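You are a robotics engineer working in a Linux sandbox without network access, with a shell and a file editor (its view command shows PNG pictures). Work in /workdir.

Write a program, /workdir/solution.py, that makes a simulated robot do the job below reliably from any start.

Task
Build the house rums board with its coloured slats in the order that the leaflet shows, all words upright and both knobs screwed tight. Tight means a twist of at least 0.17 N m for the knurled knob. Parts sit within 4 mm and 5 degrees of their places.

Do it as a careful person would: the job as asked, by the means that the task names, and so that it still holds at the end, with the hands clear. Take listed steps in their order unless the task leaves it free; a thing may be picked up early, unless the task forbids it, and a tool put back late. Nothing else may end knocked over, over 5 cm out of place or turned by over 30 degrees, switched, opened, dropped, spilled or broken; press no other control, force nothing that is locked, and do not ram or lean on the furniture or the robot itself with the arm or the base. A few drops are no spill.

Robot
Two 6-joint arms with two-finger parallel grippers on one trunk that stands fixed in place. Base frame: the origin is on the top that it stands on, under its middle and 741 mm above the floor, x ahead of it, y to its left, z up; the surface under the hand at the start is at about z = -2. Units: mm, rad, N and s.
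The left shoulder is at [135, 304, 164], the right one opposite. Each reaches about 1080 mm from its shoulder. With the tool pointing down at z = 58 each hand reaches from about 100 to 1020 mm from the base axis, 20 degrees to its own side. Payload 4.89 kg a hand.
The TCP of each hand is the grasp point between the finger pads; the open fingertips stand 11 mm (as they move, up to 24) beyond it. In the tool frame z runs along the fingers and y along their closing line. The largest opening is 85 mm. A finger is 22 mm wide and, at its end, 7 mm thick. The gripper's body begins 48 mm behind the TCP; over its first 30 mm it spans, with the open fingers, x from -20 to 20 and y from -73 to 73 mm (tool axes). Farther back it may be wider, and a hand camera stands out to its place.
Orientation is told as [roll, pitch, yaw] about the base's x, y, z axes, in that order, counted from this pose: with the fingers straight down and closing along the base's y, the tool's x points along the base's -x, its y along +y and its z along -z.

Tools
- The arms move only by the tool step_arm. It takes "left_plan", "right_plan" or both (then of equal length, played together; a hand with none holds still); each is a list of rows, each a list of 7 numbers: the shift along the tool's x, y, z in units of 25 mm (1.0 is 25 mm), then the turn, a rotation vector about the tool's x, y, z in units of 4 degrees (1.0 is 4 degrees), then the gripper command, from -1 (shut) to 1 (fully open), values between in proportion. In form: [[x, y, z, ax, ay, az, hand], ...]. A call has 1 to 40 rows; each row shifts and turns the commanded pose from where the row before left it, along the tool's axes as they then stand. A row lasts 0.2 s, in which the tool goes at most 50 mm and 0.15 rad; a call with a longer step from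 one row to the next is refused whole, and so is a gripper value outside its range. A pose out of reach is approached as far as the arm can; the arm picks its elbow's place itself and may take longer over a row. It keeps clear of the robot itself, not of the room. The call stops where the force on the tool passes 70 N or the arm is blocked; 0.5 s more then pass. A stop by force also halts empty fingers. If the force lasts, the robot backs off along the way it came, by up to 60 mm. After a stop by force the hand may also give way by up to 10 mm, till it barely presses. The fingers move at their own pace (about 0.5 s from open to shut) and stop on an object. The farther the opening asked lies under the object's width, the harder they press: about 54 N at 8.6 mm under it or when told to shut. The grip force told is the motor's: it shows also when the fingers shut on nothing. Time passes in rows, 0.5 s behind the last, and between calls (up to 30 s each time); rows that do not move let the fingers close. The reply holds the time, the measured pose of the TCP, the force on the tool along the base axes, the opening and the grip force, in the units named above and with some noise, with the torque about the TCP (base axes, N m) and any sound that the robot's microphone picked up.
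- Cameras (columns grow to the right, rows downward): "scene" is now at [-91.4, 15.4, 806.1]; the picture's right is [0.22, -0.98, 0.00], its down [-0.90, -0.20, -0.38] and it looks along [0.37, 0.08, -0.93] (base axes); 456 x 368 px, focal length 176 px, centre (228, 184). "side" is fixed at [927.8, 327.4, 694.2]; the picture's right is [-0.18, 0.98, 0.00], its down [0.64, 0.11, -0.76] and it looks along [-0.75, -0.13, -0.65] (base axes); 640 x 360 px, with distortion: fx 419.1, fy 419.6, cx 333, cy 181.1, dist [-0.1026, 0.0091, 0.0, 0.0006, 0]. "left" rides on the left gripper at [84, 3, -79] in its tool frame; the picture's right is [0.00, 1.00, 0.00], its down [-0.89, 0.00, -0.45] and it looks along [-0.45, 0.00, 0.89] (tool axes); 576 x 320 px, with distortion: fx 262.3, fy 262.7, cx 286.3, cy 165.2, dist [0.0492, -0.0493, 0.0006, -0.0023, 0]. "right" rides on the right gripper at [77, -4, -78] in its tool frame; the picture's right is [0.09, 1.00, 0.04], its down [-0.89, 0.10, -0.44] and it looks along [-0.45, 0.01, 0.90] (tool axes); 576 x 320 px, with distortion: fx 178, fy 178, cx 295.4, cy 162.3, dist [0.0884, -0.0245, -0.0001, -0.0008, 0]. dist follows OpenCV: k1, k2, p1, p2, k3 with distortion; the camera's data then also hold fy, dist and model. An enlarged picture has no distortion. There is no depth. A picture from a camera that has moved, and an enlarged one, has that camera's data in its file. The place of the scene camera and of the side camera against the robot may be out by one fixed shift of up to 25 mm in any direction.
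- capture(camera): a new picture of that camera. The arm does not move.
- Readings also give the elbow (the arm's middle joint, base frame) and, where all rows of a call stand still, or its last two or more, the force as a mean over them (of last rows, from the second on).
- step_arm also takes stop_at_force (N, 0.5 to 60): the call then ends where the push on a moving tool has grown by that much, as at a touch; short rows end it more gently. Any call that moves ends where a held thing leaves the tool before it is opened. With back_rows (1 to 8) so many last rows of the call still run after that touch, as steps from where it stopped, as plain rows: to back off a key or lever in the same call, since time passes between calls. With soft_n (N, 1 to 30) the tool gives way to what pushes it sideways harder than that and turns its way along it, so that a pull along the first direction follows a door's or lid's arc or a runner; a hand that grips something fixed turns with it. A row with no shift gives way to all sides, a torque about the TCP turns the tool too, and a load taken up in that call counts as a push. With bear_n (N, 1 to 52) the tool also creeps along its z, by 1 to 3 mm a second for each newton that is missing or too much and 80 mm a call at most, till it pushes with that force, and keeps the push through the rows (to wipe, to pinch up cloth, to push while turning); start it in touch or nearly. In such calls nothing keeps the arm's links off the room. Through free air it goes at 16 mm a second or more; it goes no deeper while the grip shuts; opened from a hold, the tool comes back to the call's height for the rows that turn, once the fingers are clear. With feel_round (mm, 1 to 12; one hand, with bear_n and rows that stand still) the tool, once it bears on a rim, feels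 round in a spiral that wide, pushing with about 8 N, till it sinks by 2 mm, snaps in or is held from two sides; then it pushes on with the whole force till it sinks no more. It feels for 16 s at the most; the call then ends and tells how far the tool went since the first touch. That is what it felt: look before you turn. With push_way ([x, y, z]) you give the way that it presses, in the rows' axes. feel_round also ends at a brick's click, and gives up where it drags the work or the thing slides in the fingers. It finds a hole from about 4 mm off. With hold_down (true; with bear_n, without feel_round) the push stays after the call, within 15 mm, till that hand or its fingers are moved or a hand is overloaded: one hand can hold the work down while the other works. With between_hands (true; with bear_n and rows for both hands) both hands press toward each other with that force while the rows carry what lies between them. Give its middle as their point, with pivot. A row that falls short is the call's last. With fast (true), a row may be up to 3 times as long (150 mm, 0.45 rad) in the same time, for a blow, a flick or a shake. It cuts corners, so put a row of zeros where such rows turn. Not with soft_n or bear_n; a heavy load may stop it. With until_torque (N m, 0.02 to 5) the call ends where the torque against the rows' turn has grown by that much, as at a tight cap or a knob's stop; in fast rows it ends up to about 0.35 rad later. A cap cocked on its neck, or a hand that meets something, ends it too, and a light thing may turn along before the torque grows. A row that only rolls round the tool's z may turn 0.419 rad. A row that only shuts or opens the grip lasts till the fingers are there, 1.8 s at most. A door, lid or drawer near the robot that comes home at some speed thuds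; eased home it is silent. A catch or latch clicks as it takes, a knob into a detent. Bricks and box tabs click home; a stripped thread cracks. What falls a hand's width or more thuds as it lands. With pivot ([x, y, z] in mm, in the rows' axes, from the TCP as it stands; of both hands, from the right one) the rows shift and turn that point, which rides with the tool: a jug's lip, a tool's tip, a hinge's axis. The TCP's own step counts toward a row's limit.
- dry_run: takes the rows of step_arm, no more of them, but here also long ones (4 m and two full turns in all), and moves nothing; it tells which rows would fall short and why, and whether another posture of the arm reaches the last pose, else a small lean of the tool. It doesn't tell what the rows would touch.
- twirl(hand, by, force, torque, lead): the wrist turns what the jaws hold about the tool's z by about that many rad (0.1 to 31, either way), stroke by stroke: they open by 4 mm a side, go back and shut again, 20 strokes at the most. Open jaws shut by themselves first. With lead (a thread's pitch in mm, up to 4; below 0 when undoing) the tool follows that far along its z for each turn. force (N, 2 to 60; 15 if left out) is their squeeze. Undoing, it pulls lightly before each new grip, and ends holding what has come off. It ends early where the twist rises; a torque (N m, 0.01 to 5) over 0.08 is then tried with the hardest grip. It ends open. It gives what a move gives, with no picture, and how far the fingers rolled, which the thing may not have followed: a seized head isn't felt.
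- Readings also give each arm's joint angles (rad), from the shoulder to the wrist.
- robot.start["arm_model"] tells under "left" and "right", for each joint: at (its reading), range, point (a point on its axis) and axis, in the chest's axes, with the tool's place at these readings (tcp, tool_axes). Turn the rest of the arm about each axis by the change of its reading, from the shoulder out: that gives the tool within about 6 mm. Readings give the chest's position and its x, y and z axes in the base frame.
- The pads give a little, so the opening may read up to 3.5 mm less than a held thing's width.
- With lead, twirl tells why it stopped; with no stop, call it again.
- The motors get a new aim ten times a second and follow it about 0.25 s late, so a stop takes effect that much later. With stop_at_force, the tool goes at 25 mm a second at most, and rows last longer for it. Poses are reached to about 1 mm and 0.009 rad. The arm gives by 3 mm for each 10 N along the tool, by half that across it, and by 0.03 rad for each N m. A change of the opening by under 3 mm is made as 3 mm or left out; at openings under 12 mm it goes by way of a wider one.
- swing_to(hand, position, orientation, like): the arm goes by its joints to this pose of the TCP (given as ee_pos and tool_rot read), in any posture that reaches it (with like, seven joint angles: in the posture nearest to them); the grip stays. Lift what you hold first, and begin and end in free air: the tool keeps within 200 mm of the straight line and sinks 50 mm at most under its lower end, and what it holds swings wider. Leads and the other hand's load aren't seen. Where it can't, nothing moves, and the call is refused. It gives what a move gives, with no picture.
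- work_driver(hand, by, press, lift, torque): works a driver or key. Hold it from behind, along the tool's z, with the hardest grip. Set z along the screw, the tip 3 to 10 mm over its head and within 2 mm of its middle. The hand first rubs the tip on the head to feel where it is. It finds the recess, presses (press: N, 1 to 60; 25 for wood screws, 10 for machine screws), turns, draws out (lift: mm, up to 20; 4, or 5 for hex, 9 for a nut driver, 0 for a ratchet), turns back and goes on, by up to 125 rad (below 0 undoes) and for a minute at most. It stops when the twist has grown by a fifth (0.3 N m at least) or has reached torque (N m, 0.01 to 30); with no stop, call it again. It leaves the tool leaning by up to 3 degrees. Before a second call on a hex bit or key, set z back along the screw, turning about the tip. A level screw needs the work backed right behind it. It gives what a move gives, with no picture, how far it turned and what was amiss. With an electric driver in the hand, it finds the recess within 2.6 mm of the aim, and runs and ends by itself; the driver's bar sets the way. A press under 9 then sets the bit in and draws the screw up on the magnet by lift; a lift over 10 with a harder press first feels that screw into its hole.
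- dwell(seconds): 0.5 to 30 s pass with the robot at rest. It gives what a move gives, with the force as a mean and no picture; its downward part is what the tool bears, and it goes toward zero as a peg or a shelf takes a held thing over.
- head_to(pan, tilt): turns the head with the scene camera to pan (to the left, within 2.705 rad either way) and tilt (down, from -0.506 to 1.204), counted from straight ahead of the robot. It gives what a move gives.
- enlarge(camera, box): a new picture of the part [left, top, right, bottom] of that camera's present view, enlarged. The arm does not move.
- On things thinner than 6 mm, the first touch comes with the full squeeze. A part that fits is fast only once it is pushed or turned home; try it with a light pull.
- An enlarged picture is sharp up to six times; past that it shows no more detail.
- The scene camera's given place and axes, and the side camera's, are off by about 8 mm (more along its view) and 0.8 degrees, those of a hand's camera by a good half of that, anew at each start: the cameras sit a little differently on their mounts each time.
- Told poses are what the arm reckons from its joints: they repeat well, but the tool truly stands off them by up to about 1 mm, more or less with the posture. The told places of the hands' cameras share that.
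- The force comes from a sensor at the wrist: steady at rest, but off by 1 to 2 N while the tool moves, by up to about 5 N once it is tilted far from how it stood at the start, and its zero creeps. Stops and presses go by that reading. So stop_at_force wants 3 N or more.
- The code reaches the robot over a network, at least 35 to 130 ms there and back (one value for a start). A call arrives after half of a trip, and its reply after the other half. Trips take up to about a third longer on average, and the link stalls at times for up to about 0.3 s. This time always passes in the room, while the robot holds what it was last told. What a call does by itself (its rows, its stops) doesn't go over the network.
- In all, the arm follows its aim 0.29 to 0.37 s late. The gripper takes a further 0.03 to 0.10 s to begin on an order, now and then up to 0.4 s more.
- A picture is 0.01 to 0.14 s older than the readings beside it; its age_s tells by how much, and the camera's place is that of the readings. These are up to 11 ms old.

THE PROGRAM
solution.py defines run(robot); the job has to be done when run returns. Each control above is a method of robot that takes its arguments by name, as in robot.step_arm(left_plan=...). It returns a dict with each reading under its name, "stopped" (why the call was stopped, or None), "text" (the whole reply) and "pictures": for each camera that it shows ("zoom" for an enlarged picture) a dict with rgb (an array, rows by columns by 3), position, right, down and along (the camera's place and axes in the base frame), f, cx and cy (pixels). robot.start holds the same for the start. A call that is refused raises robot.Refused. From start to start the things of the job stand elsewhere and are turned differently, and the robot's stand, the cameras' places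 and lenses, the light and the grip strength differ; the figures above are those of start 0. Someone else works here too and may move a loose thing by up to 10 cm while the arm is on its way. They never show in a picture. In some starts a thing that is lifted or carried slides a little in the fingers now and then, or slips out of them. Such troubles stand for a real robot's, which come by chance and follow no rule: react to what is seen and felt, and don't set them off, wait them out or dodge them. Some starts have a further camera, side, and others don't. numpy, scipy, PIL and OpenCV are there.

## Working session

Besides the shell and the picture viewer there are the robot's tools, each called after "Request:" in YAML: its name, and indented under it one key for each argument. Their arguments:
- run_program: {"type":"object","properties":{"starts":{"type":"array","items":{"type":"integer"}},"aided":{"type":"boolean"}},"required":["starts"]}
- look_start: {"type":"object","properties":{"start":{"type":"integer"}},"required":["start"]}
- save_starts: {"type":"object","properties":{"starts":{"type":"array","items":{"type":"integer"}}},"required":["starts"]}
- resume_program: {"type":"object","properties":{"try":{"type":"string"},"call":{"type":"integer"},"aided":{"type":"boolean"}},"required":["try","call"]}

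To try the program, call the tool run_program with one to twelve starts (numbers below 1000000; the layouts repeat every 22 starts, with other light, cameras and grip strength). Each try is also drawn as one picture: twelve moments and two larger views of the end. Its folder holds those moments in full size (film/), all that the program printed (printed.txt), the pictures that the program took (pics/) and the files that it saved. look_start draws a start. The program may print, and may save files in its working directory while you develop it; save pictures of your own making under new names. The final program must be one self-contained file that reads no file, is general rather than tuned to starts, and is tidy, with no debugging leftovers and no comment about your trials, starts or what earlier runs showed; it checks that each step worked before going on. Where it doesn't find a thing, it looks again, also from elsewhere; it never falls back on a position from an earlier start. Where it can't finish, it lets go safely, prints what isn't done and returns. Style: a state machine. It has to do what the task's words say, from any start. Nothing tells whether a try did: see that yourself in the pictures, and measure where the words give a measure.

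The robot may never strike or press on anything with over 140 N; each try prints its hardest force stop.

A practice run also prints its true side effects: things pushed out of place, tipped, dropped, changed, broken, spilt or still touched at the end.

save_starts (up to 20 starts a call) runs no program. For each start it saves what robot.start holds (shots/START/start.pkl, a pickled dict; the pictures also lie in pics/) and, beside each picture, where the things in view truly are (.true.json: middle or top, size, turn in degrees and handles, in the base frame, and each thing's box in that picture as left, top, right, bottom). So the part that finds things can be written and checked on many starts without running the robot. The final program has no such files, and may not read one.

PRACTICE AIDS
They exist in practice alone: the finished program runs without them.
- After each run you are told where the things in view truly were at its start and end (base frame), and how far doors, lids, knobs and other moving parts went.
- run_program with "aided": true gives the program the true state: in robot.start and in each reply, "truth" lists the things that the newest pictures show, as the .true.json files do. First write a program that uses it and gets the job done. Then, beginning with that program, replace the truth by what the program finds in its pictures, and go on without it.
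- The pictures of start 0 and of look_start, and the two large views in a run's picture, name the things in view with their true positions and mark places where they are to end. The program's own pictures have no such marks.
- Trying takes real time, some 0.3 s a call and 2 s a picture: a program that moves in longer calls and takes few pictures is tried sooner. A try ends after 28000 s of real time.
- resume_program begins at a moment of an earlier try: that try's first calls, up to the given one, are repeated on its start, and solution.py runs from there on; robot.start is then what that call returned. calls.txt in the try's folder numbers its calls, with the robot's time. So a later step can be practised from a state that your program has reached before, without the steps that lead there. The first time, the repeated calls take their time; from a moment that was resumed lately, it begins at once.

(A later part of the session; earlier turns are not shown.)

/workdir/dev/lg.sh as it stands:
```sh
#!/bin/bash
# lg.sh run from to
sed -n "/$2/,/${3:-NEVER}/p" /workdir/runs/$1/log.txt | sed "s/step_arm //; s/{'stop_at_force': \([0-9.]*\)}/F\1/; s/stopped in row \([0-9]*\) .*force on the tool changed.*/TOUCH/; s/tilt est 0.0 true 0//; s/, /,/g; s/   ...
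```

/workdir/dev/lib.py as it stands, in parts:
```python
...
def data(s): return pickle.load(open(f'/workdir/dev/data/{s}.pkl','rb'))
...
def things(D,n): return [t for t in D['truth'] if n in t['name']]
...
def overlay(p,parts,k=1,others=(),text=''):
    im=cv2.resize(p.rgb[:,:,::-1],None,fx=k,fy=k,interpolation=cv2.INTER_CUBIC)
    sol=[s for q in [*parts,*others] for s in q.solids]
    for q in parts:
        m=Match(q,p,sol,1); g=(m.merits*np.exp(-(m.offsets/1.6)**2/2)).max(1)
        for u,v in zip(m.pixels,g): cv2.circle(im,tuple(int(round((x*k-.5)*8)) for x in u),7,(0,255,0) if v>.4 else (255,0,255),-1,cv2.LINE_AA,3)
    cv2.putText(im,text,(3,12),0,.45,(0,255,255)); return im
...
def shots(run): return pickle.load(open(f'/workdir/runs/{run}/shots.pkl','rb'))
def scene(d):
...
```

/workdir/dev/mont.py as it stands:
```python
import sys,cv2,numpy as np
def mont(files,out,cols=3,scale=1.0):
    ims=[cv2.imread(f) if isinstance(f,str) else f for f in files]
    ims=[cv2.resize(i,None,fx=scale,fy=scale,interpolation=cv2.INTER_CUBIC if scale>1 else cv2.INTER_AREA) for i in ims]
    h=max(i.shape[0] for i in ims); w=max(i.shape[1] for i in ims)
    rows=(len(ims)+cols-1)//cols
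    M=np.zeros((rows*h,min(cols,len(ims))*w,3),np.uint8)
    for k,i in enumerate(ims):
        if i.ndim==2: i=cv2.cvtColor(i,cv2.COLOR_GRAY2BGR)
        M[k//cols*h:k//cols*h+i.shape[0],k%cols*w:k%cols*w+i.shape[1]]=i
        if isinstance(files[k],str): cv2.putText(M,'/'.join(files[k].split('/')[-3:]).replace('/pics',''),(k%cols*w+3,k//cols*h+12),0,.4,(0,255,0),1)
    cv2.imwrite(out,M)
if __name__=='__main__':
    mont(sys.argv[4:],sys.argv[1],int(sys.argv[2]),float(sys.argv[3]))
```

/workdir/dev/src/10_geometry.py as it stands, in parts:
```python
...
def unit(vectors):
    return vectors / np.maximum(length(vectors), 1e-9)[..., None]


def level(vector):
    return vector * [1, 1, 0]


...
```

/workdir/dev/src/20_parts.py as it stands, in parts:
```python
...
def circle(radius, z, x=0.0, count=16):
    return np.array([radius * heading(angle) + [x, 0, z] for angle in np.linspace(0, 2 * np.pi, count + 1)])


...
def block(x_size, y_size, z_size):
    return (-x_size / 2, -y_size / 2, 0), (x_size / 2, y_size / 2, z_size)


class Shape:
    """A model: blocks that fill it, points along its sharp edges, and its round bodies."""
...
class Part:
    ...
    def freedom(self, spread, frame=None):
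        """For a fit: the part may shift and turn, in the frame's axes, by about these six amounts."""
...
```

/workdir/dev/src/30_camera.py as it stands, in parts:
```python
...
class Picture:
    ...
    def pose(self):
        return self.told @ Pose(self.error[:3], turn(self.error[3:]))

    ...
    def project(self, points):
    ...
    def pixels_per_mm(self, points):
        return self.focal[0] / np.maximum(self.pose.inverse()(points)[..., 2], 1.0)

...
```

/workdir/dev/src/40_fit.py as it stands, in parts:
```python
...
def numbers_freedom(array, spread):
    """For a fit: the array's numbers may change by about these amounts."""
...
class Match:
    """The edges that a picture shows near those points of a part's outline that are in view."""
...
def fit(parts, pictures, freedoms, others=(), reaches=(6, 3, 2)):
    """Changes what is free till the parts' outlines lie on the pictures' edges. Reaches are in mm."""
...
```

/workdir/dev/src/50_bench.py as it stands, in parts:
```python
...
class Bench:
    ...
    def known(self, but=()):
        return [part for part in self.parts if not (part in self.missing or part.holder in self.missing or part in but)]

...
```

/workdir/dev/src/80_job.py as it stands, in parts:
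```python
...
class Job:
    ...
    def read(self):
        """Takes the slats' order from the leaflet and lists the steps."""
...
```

Request:
run_program:
  starts: [0,6,9]
  aided: true

```text
start 0: the program ran to its end; ended at 628 s after 424 calls; force stops 0; side effects: none; picture: runs/021_start0/film.png
truly, at the start (base frame, mm): board foot middle [329.0, 148.0, 18.0], turned 171.0 degrees; grooved post middle [304.0, -142.0, 112.0], turned 79.0 degrees; grooved post middle [371.0, -155.0, 112.0], turned -101.0 degrees; banana slat middle [323.0, 397.0, 19.0], turned -82.0 degrees; coffee slat middle [447.0, 414.0, 19.0], turned 98.0 degrees; coconut slat middle [488.0, 420.0, 19.0], turned 98.0 degrees; mint slat middle [364.0, 402.0, 19.0], turned -82.0 degrees; hibiscus slat middle [405.0, 408.0, 19.0], turned 98.0 degrees; title rail middle [33.0, 135.0, 12.0], turned 149.0 degrees; knurled knob middle [462.0, -12.0, 7.0], turned -138.0 degrees; knurled knob middle [215.0, 26.0, 7.0], turned -76.0 degrees; leaflet middle [658.0, 135.0, 133.0], turned -91.0 degrees; post block middle [338.0, -148.0, 15.0], turned -101.0 degrees; slat block middle [405.0, 408.0, 5.0], turned -82.0 degrees
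truly, at the end (base frame, mm): board foot middle [329.0, 149.0, 18.0], turned 171.0 degrees; grooved post middle [409.0, 136.0, 112.0], turned 171.0 degrees; grooved post middle [250.0, 161.0, 112.0], turned -9.0 degrees; banana slat middle [329.0, 148.0, 108.0], turned 171.0 degrees; coffee slat middle [328.0, 149.0, 164.0], turned -9.0 degrees; coconut slat middle [328.0, 149.0, 80.0], turned -9.0 degrees; mint slat middle [328.0, 149.0, 52.0], turned 171.0 degrees; hibiscus slat middle [329.0, 149.0, 136.0], turned -9.0 degrees; title rail middle [329.0, 149.0, 195.0], turned 170.0 degrees; knurled knob middle [462.0, -12.0, 7.0], turned -138.0 degrees; knurled knob middle [302.0, -92.0, 7.0], turned -111.0 degrees
326 tighten knob 1 Setback: the knob is not between the fingers
339 approach knob 1 Setback: the knob is not where it was
351 approach knob 1 Setback: the knob is not where it was
363 approach knob 1 Setback: the knob is not where it was
375 approach knob 1 Setback: the knob is not where it was
387 approach knob 1 Setback: the knob is not where it was
399 approach knob 1 Setback: the knob is not where it was
411 approach knob 1 Setback: the knob is not where it was
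423 approach knob 1 Setback: the knob is not where it was
Not done: knob 1, knob 2.
calls 424 t 628 real 692 cpu 64

start 6: the program ran to its end; ended at 922 s after 373 calls; force stops 0; side effects: none; picture: runs/021_start6/film.png
truly, at the start (base frame, mm): board foot middle [358.0, 99.0, 19.0], turned -87.0 degrees; grooved post middle [125.0, -171.0, 116.0], turned 74.0 degrees; grooved post middle [193.0, -191.0, 116.0], turned -106.0 degrees; banana slat middle [393.0, 386.0, 20.0], turned 95.0 degrees; coffee slat middle [307.0, 379.0, 20.0], turned 95.0 degrees; coconut slat middle [221.0, 371.0, 20.0], turned -85.0 degrees; hibiscus slat middle [264.0, 375.0, 20.0], turned 95.0 degrees; mint slat middle [350.0, 382.0, 20.0], turned -85.0 degrees; title rail middle [83.0, 138.0, 13.0], turned 146.0 degrees; knurled knob middle [353.0, -183.0, 7.0], turned -82.0 degrees; knurled knob middle [416.0, -56.0, 7.0], turned -71.0 degrees; leaflet middle [589.0, 113.0, 133.0], turned -93.0 degrees; slat block middle [307.0, 379.0, 6.0], turned -85.0 degrees; post block middle [159.0, -181.0, 16.0], turned -106.0 degrees
truly, at the end (base frame, mm): board foot middle [358.0, 99.0, 19.0], turned -88.0 degrees; grooved post middle [361.0, 16.0, 117.0], turned 92.0 degrees; grooved post middle [354.0, 183.0, 116.0], turned -88.0 degrees; banana slat middle [358.0, 101.0, 54.0], turned -88.0 degrees; coffee slat middle [358.0, 99.0, 83.0], turned -88.0 degrees; coconut slat middle [358.0, 100.0, 112.0], turned 92.0 degrees; hibiscus slat middle [358.0, 99.0, 142.0], turned 92.0 degrees; mint slat middle [357.0, 99.0, 171.0], turned 92.0 degrees; title rail middle [357.0, 99.0, 202.0], turned 92.0 degrees; knurled knob middle [354.0, 186.0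, 226.0], turned 49.0 degrees; knurled knob middle [361.0, 13.0, 227.0], turned -12.0 degrees
The board is built.
calls 373 t 922 real 1156 cpu 59

start 9: the program ran to its end; ended at 806 s after 462 calls; force stops 0; side effects: none; picture: runs/021_start9/film.png
truly, at the start (base frame, mm): board foot middle [358.0, 0.0, 13.0], turned 77.0 degrees; grooved post middle [339.0, -280.0, 107.0], turned 132.0 degrees; grooved post middle [389.0, -235.0, 107.0], turned -48.0 degrees; banana slat middle [217.0, 220.0, 14.0], turned 81.0 degrees; coffee slat middle [135.0, 233.0, 14.0], turned -99.0 degrees; coconut slat middle [94.0, 239.0, 14.0], turned -99.0 degrees; mint slat middle [53.0, 246.0, 14.0], turned 81.0 degrees; hibiscus slat middle [176.0, 226.0, 14.0], turned -99.0 degrees; title rail middle [167.0, 7.0, 7.0], turned -46.0 degrees; knurled knob middle [121.0, -243.0, 2.0], turned -10.0 degrees; knurled knob middle [356.0, -160.0, 2.0], turned -149.0 degrees; leaflet middle [621.0, 0.0, 118.0], turned -84.0 degrees; post block middle [364.0, -258.0, 10.0], turned -48.0 degrees
truly, at the end (base frame, mm): board foot middle [357.0, 0.0, 13.0], turned 77.0 degrees; grooved post middle [338.0, -78.0, 107.0], turned 77.0 degrees; grooved post middle [375.0, 79.0, 107.0], turned -103.0 degrees; banana slat middle [357.0, 1.0, 47.0], turned 77.0 degrees; coffee slat middle [357.0, 1.0, 75.0], turned -103.0 degrees; coconut slat middle [357.0, 0.0, 103.0], turned -103.0 degrees; mint slat middle [357.0, 1.0, 131.0], turned 77.0 degrees; hibiscus slat middle [357.0, 0.0, 159.0], turned -103.0 degrees; title rail middle [357.0, 0.0, 189.0], turned -104.0 degrees; knurled knob middle [338.0, -82.0, 213.0], turned 1.0 degrees; knurled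 knob middle [-8.0, -170.0, 2.0], turned 129.0 degrees
268 grasp rail Setback: the fingers met something on the way to the rail
364 tighten knob 2 Setback: the knob is not between the fingers
377 approach knob 2 Setback: the knob is not where it was
389 approach knob 2 Setback: the knob is not where it was
401 approach knob 2 Setback: the knob is not where it was
413 approach knob 2 Setback: the knob is not where it was
425 approach knob 2 Setback: the knob is not where it was
437 approach knob 2 Setback: the knob is not where it was
449 approach knob 2 Setback: the knob is not where it was
461 approach knob 2 Setback: the knob is not where it was
Not done: knob 2.
calls 462 t 806 real 954 cpu 68
```

```bash
cd /workdir/dev && ./lg.sh 021_start0 "== grasp knob 1" "call 339" | grep -v "refine slat block\|refine post block"; echo; ./lg.sh 021_start9 "== carry knob 2" "== recover"; ./lg.sh 021_start9 "== approach rail" "== recover" | head -12
```

```text
== grasp knob 1 call 307 t 457
 #308 r F5 [213.4,27.4,24.9] [0.005,0.002,1.061] [-0.5,-0.4,0.3] [0.07,-0.07,0.0] 42.0
 search knob 0.87 moved [-0.2 -0. 0.] [0. 0. 0.1] ERR [0. 0.3 0.5] yaw 76.7 knur
 refine knob 0.85 moved [0.2 0.1 0.] [0. 0. 0.] ERR [0.2 0.4 0.5] yaw 76.7 knur
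 #311 r [213.4,27.4,24.9] [0.005,0.0,1.061] [-0.2,-0.2,0.1] [0.03,-0.01,0.0] 23.1
 #312 r [213.8,26.9,61.2] [0.005,0.0,1.06] [-1.1,0.0,-0.6] [0.0,-0.15,-0.03] 23.1
== carry knob 1 call 312 t 465
 #314 r [294.5,136.9,274.9] [0.002,-0.002,1.044] [-0.8,0.1,-0.7] [-0.01,-0.1,0.0] 23.1
 search foot 0.82 moved [-0. 0.8 0.] [0. 0. 0.4] ERR [0.5 2.5 0.8] yaw -0.1 boar
 refine foot 0.77 moved [-0.2 0.2 -0.] [0. 0. -0.3] ERR [0.4 2.7 0.8] yaw -0.4 boar
 refine knob 0.77 moved [1.3 2.9 -3.5] [-0. 0. -0.] ERR [1.8 2.9 -3.] yaw 75.8 tilt est 0.2 true 1 knur
 refine knob 0.40 moved [-1.4 -3. 2.5] [-0. 0. -0.] ERR [-0.9 -3. -2.] yaw 75.8 tilt est 0.2 true 1 knur
 refine knob 0.36 moved [0.4 0.5 2.6] [-0. 0. -0.] ERR [0.9 0.4 -6.8] yaw 75.8 tilt est 0.2 true 1 knur
 refine knob 0.38 moved [-2. -3.2 3.4] [-0. 0. -0.] ERR [-1.5 -3.3 -11.1] yaw 75.8 tilt est 0.2 true 1 knur
 #317 r [244.9,162.3,278.2] [0.002,-0.002,1.044] [-0.5,-0.7,-0.6] [0.11,-0.07,-0.01] 23.1
 #318 r F5 [245.2,160.9,276.6] [0.002,-0.002,1.044] [-0.4,-0.2,-0.4] [0.04,-0.06,-0.01] 23.1
 refine foot 0.73 moved [0.3 -0.5 0.] [0. 0. 0.] ERR [0.7 2.2 0.8] yaw -0.4 boar
 refine post 0.60 moved [0. 0. -0.] [0.3 -0. 0.] ERR [-0.1 1.8 0.2] yaw -0.2 tilt est 0.4 true 0 groo
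 refine knob 0.79 moved [-0. 0.1 -0.1] [0. -0. -0.] ERR [1.5 3. -2.4] yaw 75.8 tilt est 0.2 true 1 knur
 refine knob 0.78 moved [0.1 0.3 4.6] [0. -0. -0.] ERR [1.6 3.2 -2.7] yaw 75.8 tilt est 0.2 true 1 knur
 refine knob 0.37 moved [0.6 0.7 -1.] [0. -0. -0.] ERR [2.1 3.5 -13.3] yaw 75.8 tilt est 0.2 true 1 knur
 refine knob 0.43 moved [1.1 1.8 -3.9] [0. -0. -0.] ERR [2.6 4.7 -21.2] yaw 75.8 tilt est 0.2 true 1 knur
== insert knob 1 call 321 t 471
 #322 r F5 [245.0,159.1,251.2] [0.002,-0.002,1.044] [-0.8,0.2,-0.2] [-0.03,-0.11,0.0] 23.1
 #323 r F4 [244.9,159.9,245.4] [0.002,-0.002,1.044] [-0.6,-0.2,0.9] [0.03,-0.09,-0.01] 23.1 TOUCH
== screw knob 1 call 323 t 476
 #324 twirl r {'by': 20,'lead': 1.0,'torque': 0.15} [244.3,159.7,242.7] [-0.003,0.002,1.571] [-0.2,-0.2,0.1] [0.03,-0.05,-0.02] 0.0 fingers rolled: 2.618 strokes: 2 stopped: the grip shut on
== tighten knob 1 call 324 t 496
 #325 r [244.3,159.8,242.8] [-0.003,0.004,2.845] [-0.7,0.1,0.3] [0.0,-0.11,-0.01] 0.0
 #326 r [244.3,159.8,242.8] [-0.003,0.004,2.843] [-0.7,0.0,0.4] [0.0,-0.1,-0.01] 0.0
!! Setback('the knob is not between the fingers')
== recover knob 1 call 326 t 499
 #327 r [244.3,159.8,242.8] [-0.003,0.004,2.843] [-0.6,0.0,0.5] [0.01,-0.1,-0.01] 18.7
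 #328 r [244.1,159.6,283.0] [-0.003,0.004,2.843] [-0.5,0.2,-0.9] [-0.02,-0.06,-0.03] 18.7
== survey knob 1 call 328 t 502
 #329 r [-128.0,-282.9,660.9] [0.002,0.004,1.896] [-0.5,0.2,-0.2] [-0.02,-0.05,-0.01] 18.7
 refine foot 0.82 moved [0.2 0.2 0.] [0. 0. -0.2] ERR [1. 1.4 0.8] yaw -0.6 boar
 refine knob 0.83 moved [0.7 0.9 -0.] [0. 0. -0.1] ERR [-0.3 -0.3 0.5] yaw -42.2 knur
== choose knob 1 call 334 t 508
== approach knob 1 call 336 t 508
 #337 r [246.6,164.3,316.7] [0.002,0.003,-0.009] [-0.6,-0.6,-0.1] [0.11,-0.11,-0.01] 42.0
 search foot 0.85 moved [-0.1 -1.1 0.] [0. 0. 1.] ERR [0.9 0.3 0.8] yaw 0.4 boar
 refine knob 0.29 moved [1. -0.6 0.] [-0. 0. 0.1] ERR [-52.3 253.8 216.4] yaw -68.4 tilt est 0.2 true 0 knur
!! Setback('the knob is not where it was')
== recover knob 1 call 339 t 514

== carry knob 2 call 350 t 648
 #352 r [404.7,34.1,274.3] [-0.002,0.0,0.52] [-0.3,1.3,-0.8] [-0.19,-0.06,0.01] 23.5
 search foot 0.68 moved [0.3 0.2 0.] [0. 0. 0.5] ERR [0.5 0. 0.5] yaw 0.0 boar
 refine foot 0.62 moved [-0.1 0. 0.] [0. 0. -0.2] ERR [0.4 0.1 0.5] yaw -0.2 boar
 refine knob 0.52 moved [0.3 1.8 -1.9] [-0. -0. -0.] ERR [0.5 0.6 -1.1] yaw -31.2 tilt est 0.1 true 1 knur
 refine knob 0.55 moved [0.3 3.2 1.7] [-0. -0. -0.] ERR [0.5 2. -2.5] yaw -31.2 tilt est 0.1 true 1 knur
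 refine knob 0.24 moved [0.1 1.3 1.7] [-0. -0. -0.] ERR [0.3 0.1 -7.5] yaw -31.2 tilt est 0.1 true 1 knur
 refine knob 0.19 moved [0.1 -0.8 -1.3] [-0. -0. -0.] ERR [0.3 -2. -15.5] yaw -31.2 tilt est 0.1 true 1 knur
 #355 r [373.1,81.4,276.8] [-0.002,0.001,0.522] [-0.2,0.5,-1.3] [-0.05,-0.07,0.0] 23.5
 #356 r F5 [373.2,81.2,273.5] [-0.002,0.001,0.522] [0.5,0.6,-0.3] [-0.08,0.05,0.02] 23.5
 refine foot 0.71 moved [-0.2 -0.2 0.] [0. 0. 0.] ERR [0.2 -0.1 0.5] yaw -0.2 boar
 refine post 0.48 moved [0. 0. -0.] [0.1 0.1 0.] ERR [0.3 0.5 0.1] yaw -0.1 tilt est 0.1 true 0 groo
 refine knob 0.65 moved [0. 1.1 -0.4] [0. -0. 0.] ERR [-0.2 4.1 -3.7] yaw -31.1 tilt est 0.1 true 1 knur
 refine knob 0.29 moved [-0.1 -1.7 -0.4] [0. -0. 0.] ERR [-0.3 1.2 -8.7] yaw -31.1 tilt est 0.1 true 1 knur
 refine knob 0.28 moved [-0.1 -0.4 2.6] [0. -0. 0.] ERR [-0.3 2.5 -10.7] yaw -31.1 tilt est 0.1 true 1 knur
 refine knob 0.24 moved [-0.1 0.7 -2.1] [0. -0. 0.] ERR [-0.3 3.6 -20.4] yaw -31.1 tilt est 0.1 true 1 knur
== insert knob 2 call 359 t 655
 #360 r F5 [372.4,80.1,249.1] [-0.002,0.001,0.522] [-0.2,0.7,-0.2] [-0.09,-0.04,0.02] 23.5
 #361 r F4 [371.5,80.6,242.6] [-0.002,0.0,0.522] [0.1,1.0,0.6] [-0.12,0.0,0.0] 23.5 TOUCH
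== screw knob 2 call 361 t 658
 #362 twirl r {'by': 20,'lead': 1.0,'torque': 0.15} [371.9,80.5,239.5] [-0.002,-0.002,1.222] [-0.7,0.9,0.3] [-0.14,-0.13,0.01] 0.0 heard: thud,thud fingers rolled: 2.443 strokes: 2
== tighten knob 2 call 362 t 678
 #363 r [371.7,80.5,239.9] [-0.002,-0.002,2.588] [0.3,0.6,0.5] [-0.08,0.03,0.02] 0.0
 #364 r [371.7,80.5,239.9] [-0.002,-0.002,2.587] [0.0,0.8,0.6] [-0.11,-0.01,0.01] 0.0
!! Setback('the knob is not between the fingers')
== recover knob 2 call 364 t 682
== approach rail call 264 t 362
 #265 r [167.0,7.0,94.9] [0.004,0.0,2.337] [0.4,1.0,0.2] [-0.14,0.04,0.02] 44.0
 search rail 0.85 moved [1. -1.1 0.] [0. 0. 0.1] ERR [1. -0.4 0.9] yaw -0.2 titl
 refine rail 0.81 moved [-0.1 0.1 0.] [0. 0. -0.] ERR [1. -0.3 0.9] yaw -0.3 titl
== grasp rail call 267 t 369
 #268 r F5 [167.6,7.2,37.1] [0.004,0.0,2.337] [0.5,0.1,1.2] [-0.01,0.1,-0.01] 44.0 TOUCH
!! Setback('the fingers met something on the way to the rail')
== recover rail call 268 t 373
== approach rail call 277 t 380
 #278 l [160.3,-43.8,93.6] [0.004,0.003,-0.808] [0.0,0.2,0.2] [-0.01,0.01,0.0] 43.5
 search rail 0.91 moved [-0.9 0.7 0.] [0. 0. -0.2] ERR [-0.3 0.2 0.9] yaw -0.7 titl
 refine rail 0.85 moved [-0. -0.2 0.] [0. 0. 0.] ERR [-0.3 -0. 0.9] yaw -0.7 titl
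```

```bash
cd /workdir/dev && grep -n "== insert knob" ../runs/021_start*/log.txt && python3 - <<'E'
from lib import *
ims=[]
for r in('021_start0','021_start6','021_start9'):
    S=shots(r)
    for k in(1,2):
        L=[d for d in S if d['state']==f'carry knob {k}']
        if L:
            d=L[2]; P,B=scene(d); ims.append(overlay(P,B.known(),1.1,text=f"{r} {d['n']}"))
S=shots('021_start6'); 
for st in('check slat 3','check knob 1','check post 2','inspect'):
    d=[d for d in S if d['state']==st][0]; P,B=scene(d); ims.append(overlay(P,B.known(),1.1,text=st))
mont(ims,'m.png',3,1)
E
```

```text
../runs/021_start0/log.txt:422:== insert knob 1 call 321 t 471
../runs/021_start6/log.txt:415:== insert knob 1 call 314 t 493
../runs/021_start6/log.txt:466:== insert knob 2 call 350 t 715
../runs/021_start9/log.txt:429:== insert knob 1 call 322 t 435
../runs/021_start9/log.txt:481:== insert knob 2 call 359 t 655
```

View /workdir/dev/m.png

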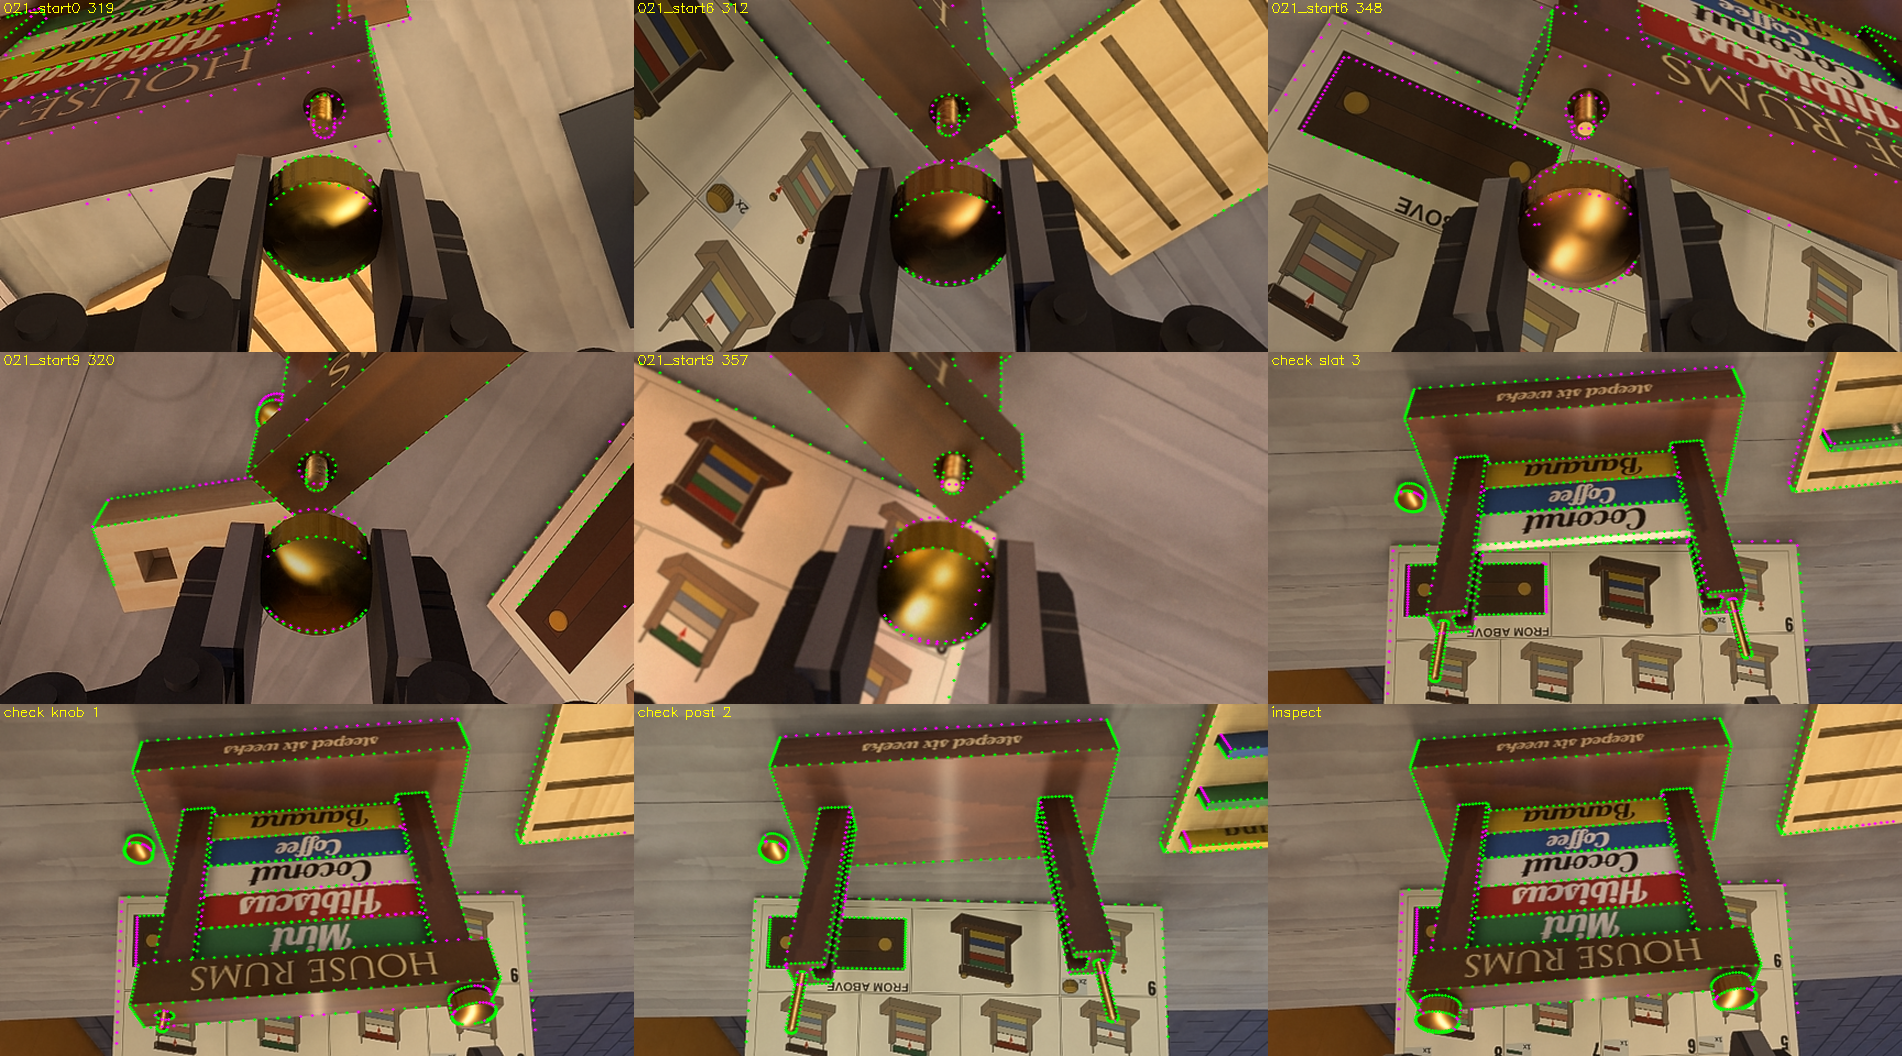

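```bash
cd /workdir/dev && cat > t_knob.py <<'E'
from lib import *
from scipy.optimize import minimize
V=[]
for r in('021_start0','021_start6','021_start9'):
    S=shots(r)
    for k in(1,2):
        for st,i in((f'approach knob {k}',1),(f'grasp knob {k}',1),(f'check knob {k}',0)):
            L=[d for d in S if d['state']==st]
            if len(L)>i:
                P,B=scene(L[i]); V.append((st,P,B,B.knobs[k-1],B.knobs[k-1].pose))
def shape(r0,z0,r1,z1,h):
    dome=[circle(r1*np.cos(a),z1+(h-z1)*np.sin(a),count=40) for a in np.linspace(0,1.4,6)]
    return Shape([block(15,15,13.8)],[dome[0]],[[circle(r0,z0,count=40),*dome]])
def score(p,show=False):
    sh=shape(*p); tot=[]; ims=[]
    for st,P,B,K,p0 in V:
        K.shape=sh; K.pose=p0; fit([K],[P],[K.freedom([2,2,0,0,0,0])],reaches=(2,1))
        m=Match(K,P,[],1); s=np.median(P.pixels_per_mm(K.pose.p[None])); tot.append((m.merits*np.exp(-(m.offsets/s/.35)**2/2)).max(1).mean())
        if show:
            im=overlay(P,[K],1); u=P.project(K.middle).astype(int); w=int(20*s); im=cv2.getRectSubPix(overlay(P,[K],3),(6*w,6*w),tuple(3.*u)); ims.append(cv2.resize(im,(300,300)))
    if show: mont(ims,'m.png',5,1); print(np.round(tot,2))
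    return -np.mean(tot)
p=[11.8,2.7,12.25,13.8,17.8]; print(score(p))
r=minimize(score,p,method='Nelder-Mead',options=dict(maxfev=160,initial_simplex=np.vstack([p,p+np.diag([-.4,-1,-.4,-1,1])]))); print(r.x,r.fun); score(r.x,True)
E
time python3 t_knob.py
```

```text
-0.6865263666907313
[12.48  2.16 12.42 11.67 15.21] -0.7837782807483739
[0.9  0.86 0.86 0.8  0.64 0.91 0.79 0.45 0.9  0.87 0.52 0.85 0.83]
real	0m16.024s
user	0m16.111s
sys	0m0.132s
```

View /workdir/dev/m.png

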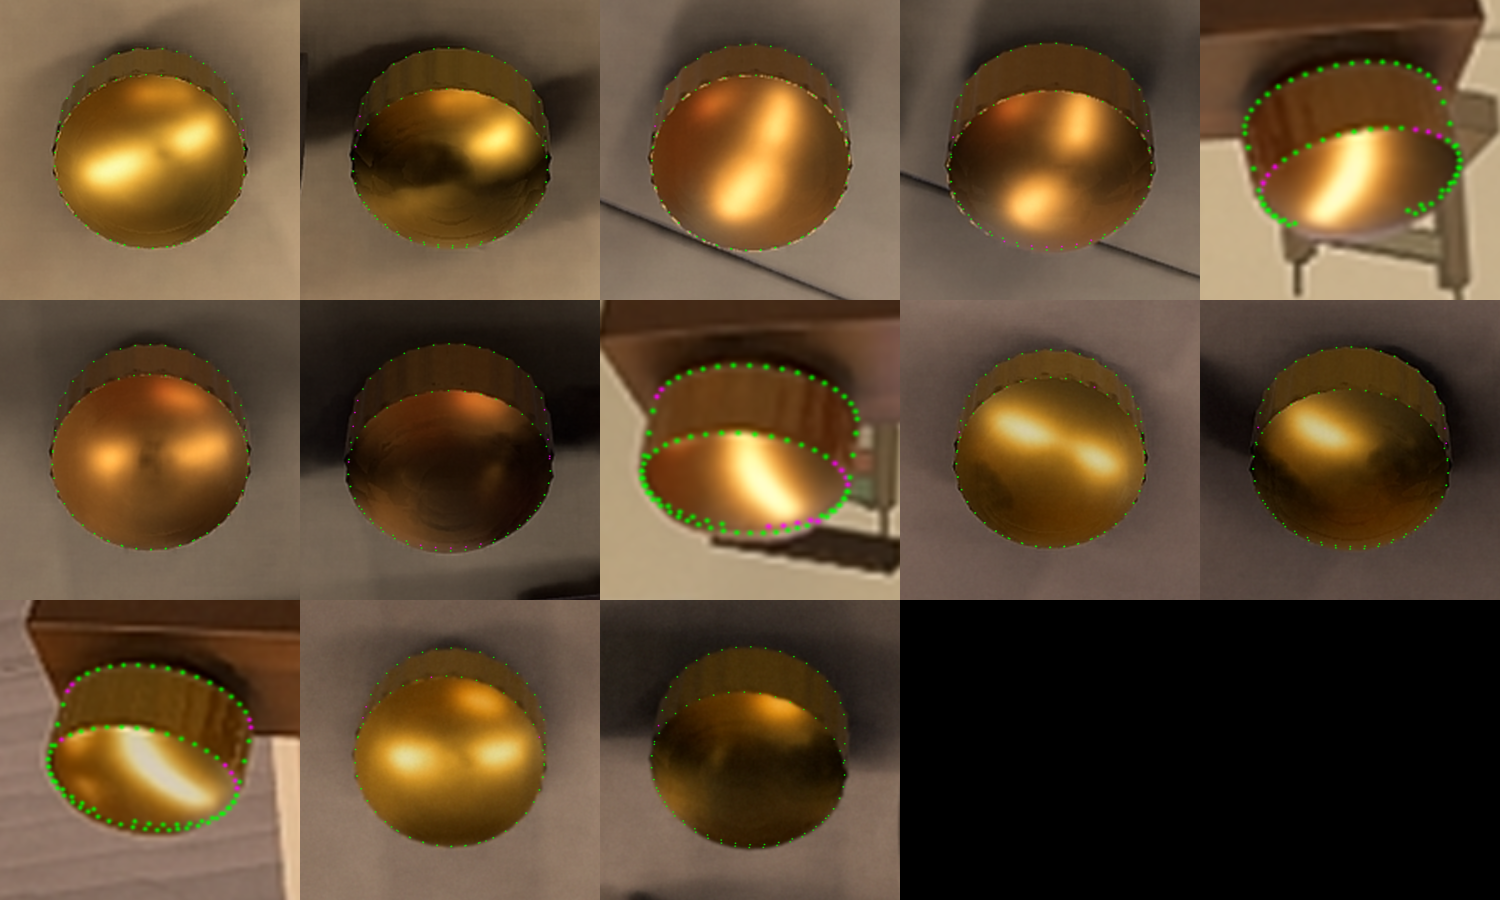

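```bash
cd /workdir/dev && cat > t_knob2.py <<'E'
exec(open('t_knob.py').read().split('def score')[0])
for r in ('018_start2','018_start4'):
    S=shots(r)
    for st in('approach knob 1','grasp knob 1','approach knob 2','grasp knob 2'):
        d=[d for d in S if d['state']==st][-1]; P,B=scene(d); V.append((st,P,B,B.knobs[int(st[-1])-1],B.knobs[int(st[-1])-1].pose))
V=[v for v in V if 'check' not in v[0]]
print([ (t['size'],t['foot_top_z']) for t in things(data(2),'knob')+things(data(5),'knob')+things(data(0),'knob')])
for dz,r in((-2,12.6),(0,12.45),(2,12.3),(4,12.15)):
    sh=shape(r,2.16+dz,r,11.67+dz,16.2+dz); R=[]
    for st,P,B,K,p0 in V:
        K.shape=sh; K.pose=p0; sz=K.size.copy(); K.size=sz.copy(); fit([K],[P],[K.freedom([3,3,0,0,0,0]),numbers_freedom(K.size,[.05])],reaches=(3,2,1)); R.append((K.pose.p,unit(level(P.pose.p-K.pose.p)),K.size[0]/sz[0])); K.size=sz
    d=[(b[0]-a[0])@a[1] for a,b in zip(R[::2],R[1::2])]; print(dz,np.round(d,2),np.mean(d).round(2),np.mean([a[2] for a in R[::2]]).round(3),np.mean([a[2] for a in R[1::2]]).round(3))
E
python3 t_knob2.py; for s in 0 6 9; do grep -A3 "== calibrate_head" ../runs/021_start$s/log.txt | tail -2; grep -c "== align" ../runs/021_start$s/log.txt;  grep -c "== insert" ../runs/021_start$s/log.txt; done; ./lg.sh 021_start6 "== insert knob 2" | cut -c1-150
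```

```text
   search foot 0.98 moved [-0.  0.  0.] [ 0.  0. -0.] ERR [0.6 1.3 0.8] yaw -0.5 tilt est 0.0 true 0 boar
== survey call 48 t 80
0
9
   search foot 0.93 moved [ 0. -0.  0.] [ 0.   0.  -0.1] ERR [-0.4  0.2 -0.1] yaw -0.1 tilt est 0.0 true 0 boar
== survey call 48 t 82
0
10
   search foot 0.96 moved [-0. -0. -0.] [0.  0.  0.1] ERR [-0.4 -0.   0.5] yaw -0.8 tilt est 0.0 true 0 boar
== survey call 48 t 80
0
10
== insert knob 2 call 350 t 715
 #351 r F5 [362.1,11.4,258.7] [-0.004,-0.002,0.522] [0.0,0.1,-0.2] [-0.02,0.02,0.01] 23.9
 #352 r F4 [361.0,11.2,250.3] [-0.004,-0.002,0.522] [0.3,0.7,0.5] [-0.07,0.05,0.01] 23.9 TOUCH
== screw knob 2 call 352 t 719
 #353 twirl r {'by': 20,'lead': 1.0,'torque': 0.15} [362.5,11.3,246.1] [0.014,-0.004,-1.904] [-0.2,0.0,-0.4] [0.0,-0.01,0.0] 36.0 fingers rolled: 18.1
== screw knob 2 call 353 t 784
 #354 twirl r {'by': 20,'lead': 1.0,'torque': 0.15} [361.4,13.2,243.6] [0.005,-0.004,-1.906] [-0.1,0.3,-0.2] [-0.05,0.01,0.01] 37.2 fingers rolled: 15
== screw knob 2 call 354 t 845
 #355 twirl r {'by': 20,'lead': 1.0,'torque': 0.15} [360.9,12.8,242.2] [-0.007,-0.005,0.573] [-0.2,-0.2,-0.4] [0.02,-0.01,0.0] 36.0 fingers rolled: 7.
== tighten knob 2 call 355 t 892
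 #356 r [361.0,12.9,242.2] [-0.002,0.002,2.515] [0.4,0.1,-0.5] [-0.02,0.06,0.01] 36.0
 #357 r [361.0,12.7,242.2] [-0.002,0.002,2.511] [0.1,-0.2,-0.1] [-0.01,0.04,0.01] 24.4
 #358 r [361.4,12.6,242.1] [-0.003,0.004,2.511] [-0.6,-2.3,15.8] [-0.08,0.11,0.05] 24.4
 #359 r [360.8,12.5,240.8] [-0.002,0.002,2.396] [-0.1,-1.7,11.9] [-0.12,0.06,0.24] 24.4
 #360 r [361.5,11.9,240.9] [0.0,0.004,2.281] [0.0,-3.6,13.9] [-0.16,0.24,0.26] 23.9
 #361 r [361.5,12.3,240.9] [0.0,0.009,2.159] [-1.2,-4.3,13.7] [-0.13,0.15,0.29] 23.9
 #362 r [360.9,12.4,240.9] [-0.002,0.004,2.166] [0.2,1.1,-0.7] [0.01,0.05,-0.14] 23.9
== release knob 2 call 362 t 905
 #363 r [360.7,12.6,241.8] [-0.002,0.003,2.174] [0.0,0.0,-0.1] [-0.01,0.02,0.01] 42.8
 #364 r [360.7,12.6,282.2] [-0.002,0.003,2.174] [0.1,-0.2,-0.7] [0.03,0.03,-0.02] 42.8
== check knob 2 call 364 t 909
 #366 r [234.9,93.5,323.3] [0.003,-0.45,0.045] [0.4,0.4,0.3] [-0.03,0.09,-0.04] 85.3
 search foot 0.84 moved [-0.1 -1. 0.] [0. 0. -0.9] ERR [-0.3 0.4 -0.1] yaw -0.2 boar
 refine foot 0.79 moved [0. 0. 0.] [0. 0. -0.] ERR [-0.3 0.4 -0.1] yaw -0.2 boar
 refine knob 0.65 moved [0.4 0.9 0.1] [0.1 0. 0.] ERR [1.6 -0.1 -0.9] yaw -48.9 tilt est 0.1 true 0 knur
== inspect call 368 t 913
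 #370 r [234.1,95.7,323.3] [0.003,-0.45,0.029] [0.0,0.0,0.1] [0.04,0.02,0.01] 85.3
 search foot 0.84 moved [-0.4 0.4 0.] [0. 0. 0.] ERR [-0.7 0.8 -0.1] yaw -0.2 boar
 refine foot 0.79 moved [-0. 0. 0.] [0. 0. -0.] ERR [-0.7 0.8 -0.1] yaw -0.2 boar
 refine post 0.75 moved [-0. -0. 0.] [-0. 0.2 0.3] ERR [-0.2 2.6 0.1] yaw 0.4 tilt est 0.2 true 0 groo
 refine post 0.69 moved [0.2 -0.1 0.] [-0. -0. -0.3] ERR [0.1 -0.3 -0.8] yaw -0.5 tilt est 0.1 true 0 groo
 refine slat 0.94 moved [0. 0.6 0.4] [0.1 -0.1 -0.1] ERR [-1.3 0.6 1.5] yaw -0.3 tilt est 0.1 true 0 bana
 refine slat 0.98 moved [0. -0. 0.] [0. -0.2 -0.2] ERR [0.7 -0.7 -0.2] yaw -0.3 tilt est 0.1 true 0 coff
 refine slat 0.93 moved [0. 0.9 1.6] [0.1 -0.2 -0.2] ERR [-0.3 0.4 1.9] yaw -0.3 tilt est 0.2 true 0 coco
 refine slat 0.80 moved [-0. 0.1 0.3] [-0. 0.2 -0.2] ERR [-0.7 2.3 -1.3] yaw -0.3 tilt est 0.2 true 0 hibi
 refine slat 0.99 moved [0.1 -0. 0.2] [-0. -0.2 -0.2] ERR [0.6 -2.4 -0.2] yaw -0.3 tilt est 0.2 true 0 mint
 refine rail 0.84 moved [0.6 -0.6 0.1] [0.1 0. -0.1] ERR [-0.5 1. 0.8] yaw -0.3 tilt est 0.2 true 0 titl
 refine knob 0.73 moved [0.7 -0.3 -0.6] [0.1 -0. -0.] ERR [4.6 -0.4 -0.9] yaw -19.8 tilt est 0.2 true 0 knur
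 refine knob 0.66 moved [0.6 0.5 -0.4] [0.1 0. 0.] ERR [2.2 1. -1.3] yaw -48.9 tilt est 0.2 true 0 knur
== finish call 372 t 916
 #373 r [-128.9,-282.2,660.3] [-0.004,-0.002,1.897] [0.4,0.3,-0.4] [-0.04,0.09,0.01] 85.3Traceback (most recent call last):
  File "/workdir/dev/t_knob2.py", line 5, in <module>
    d=[d for d in S if d['state']==st][-1]; P,B=scene(d); V.append((st,P,B,B.knobs[int(st[-1])-1],B.knobs[int(st[-1])-1].pose))
      ~~~~~~~~~~~~~~~~~~~~~~~~~~~~~~~~^^^^
IndexError: list index out of range
```

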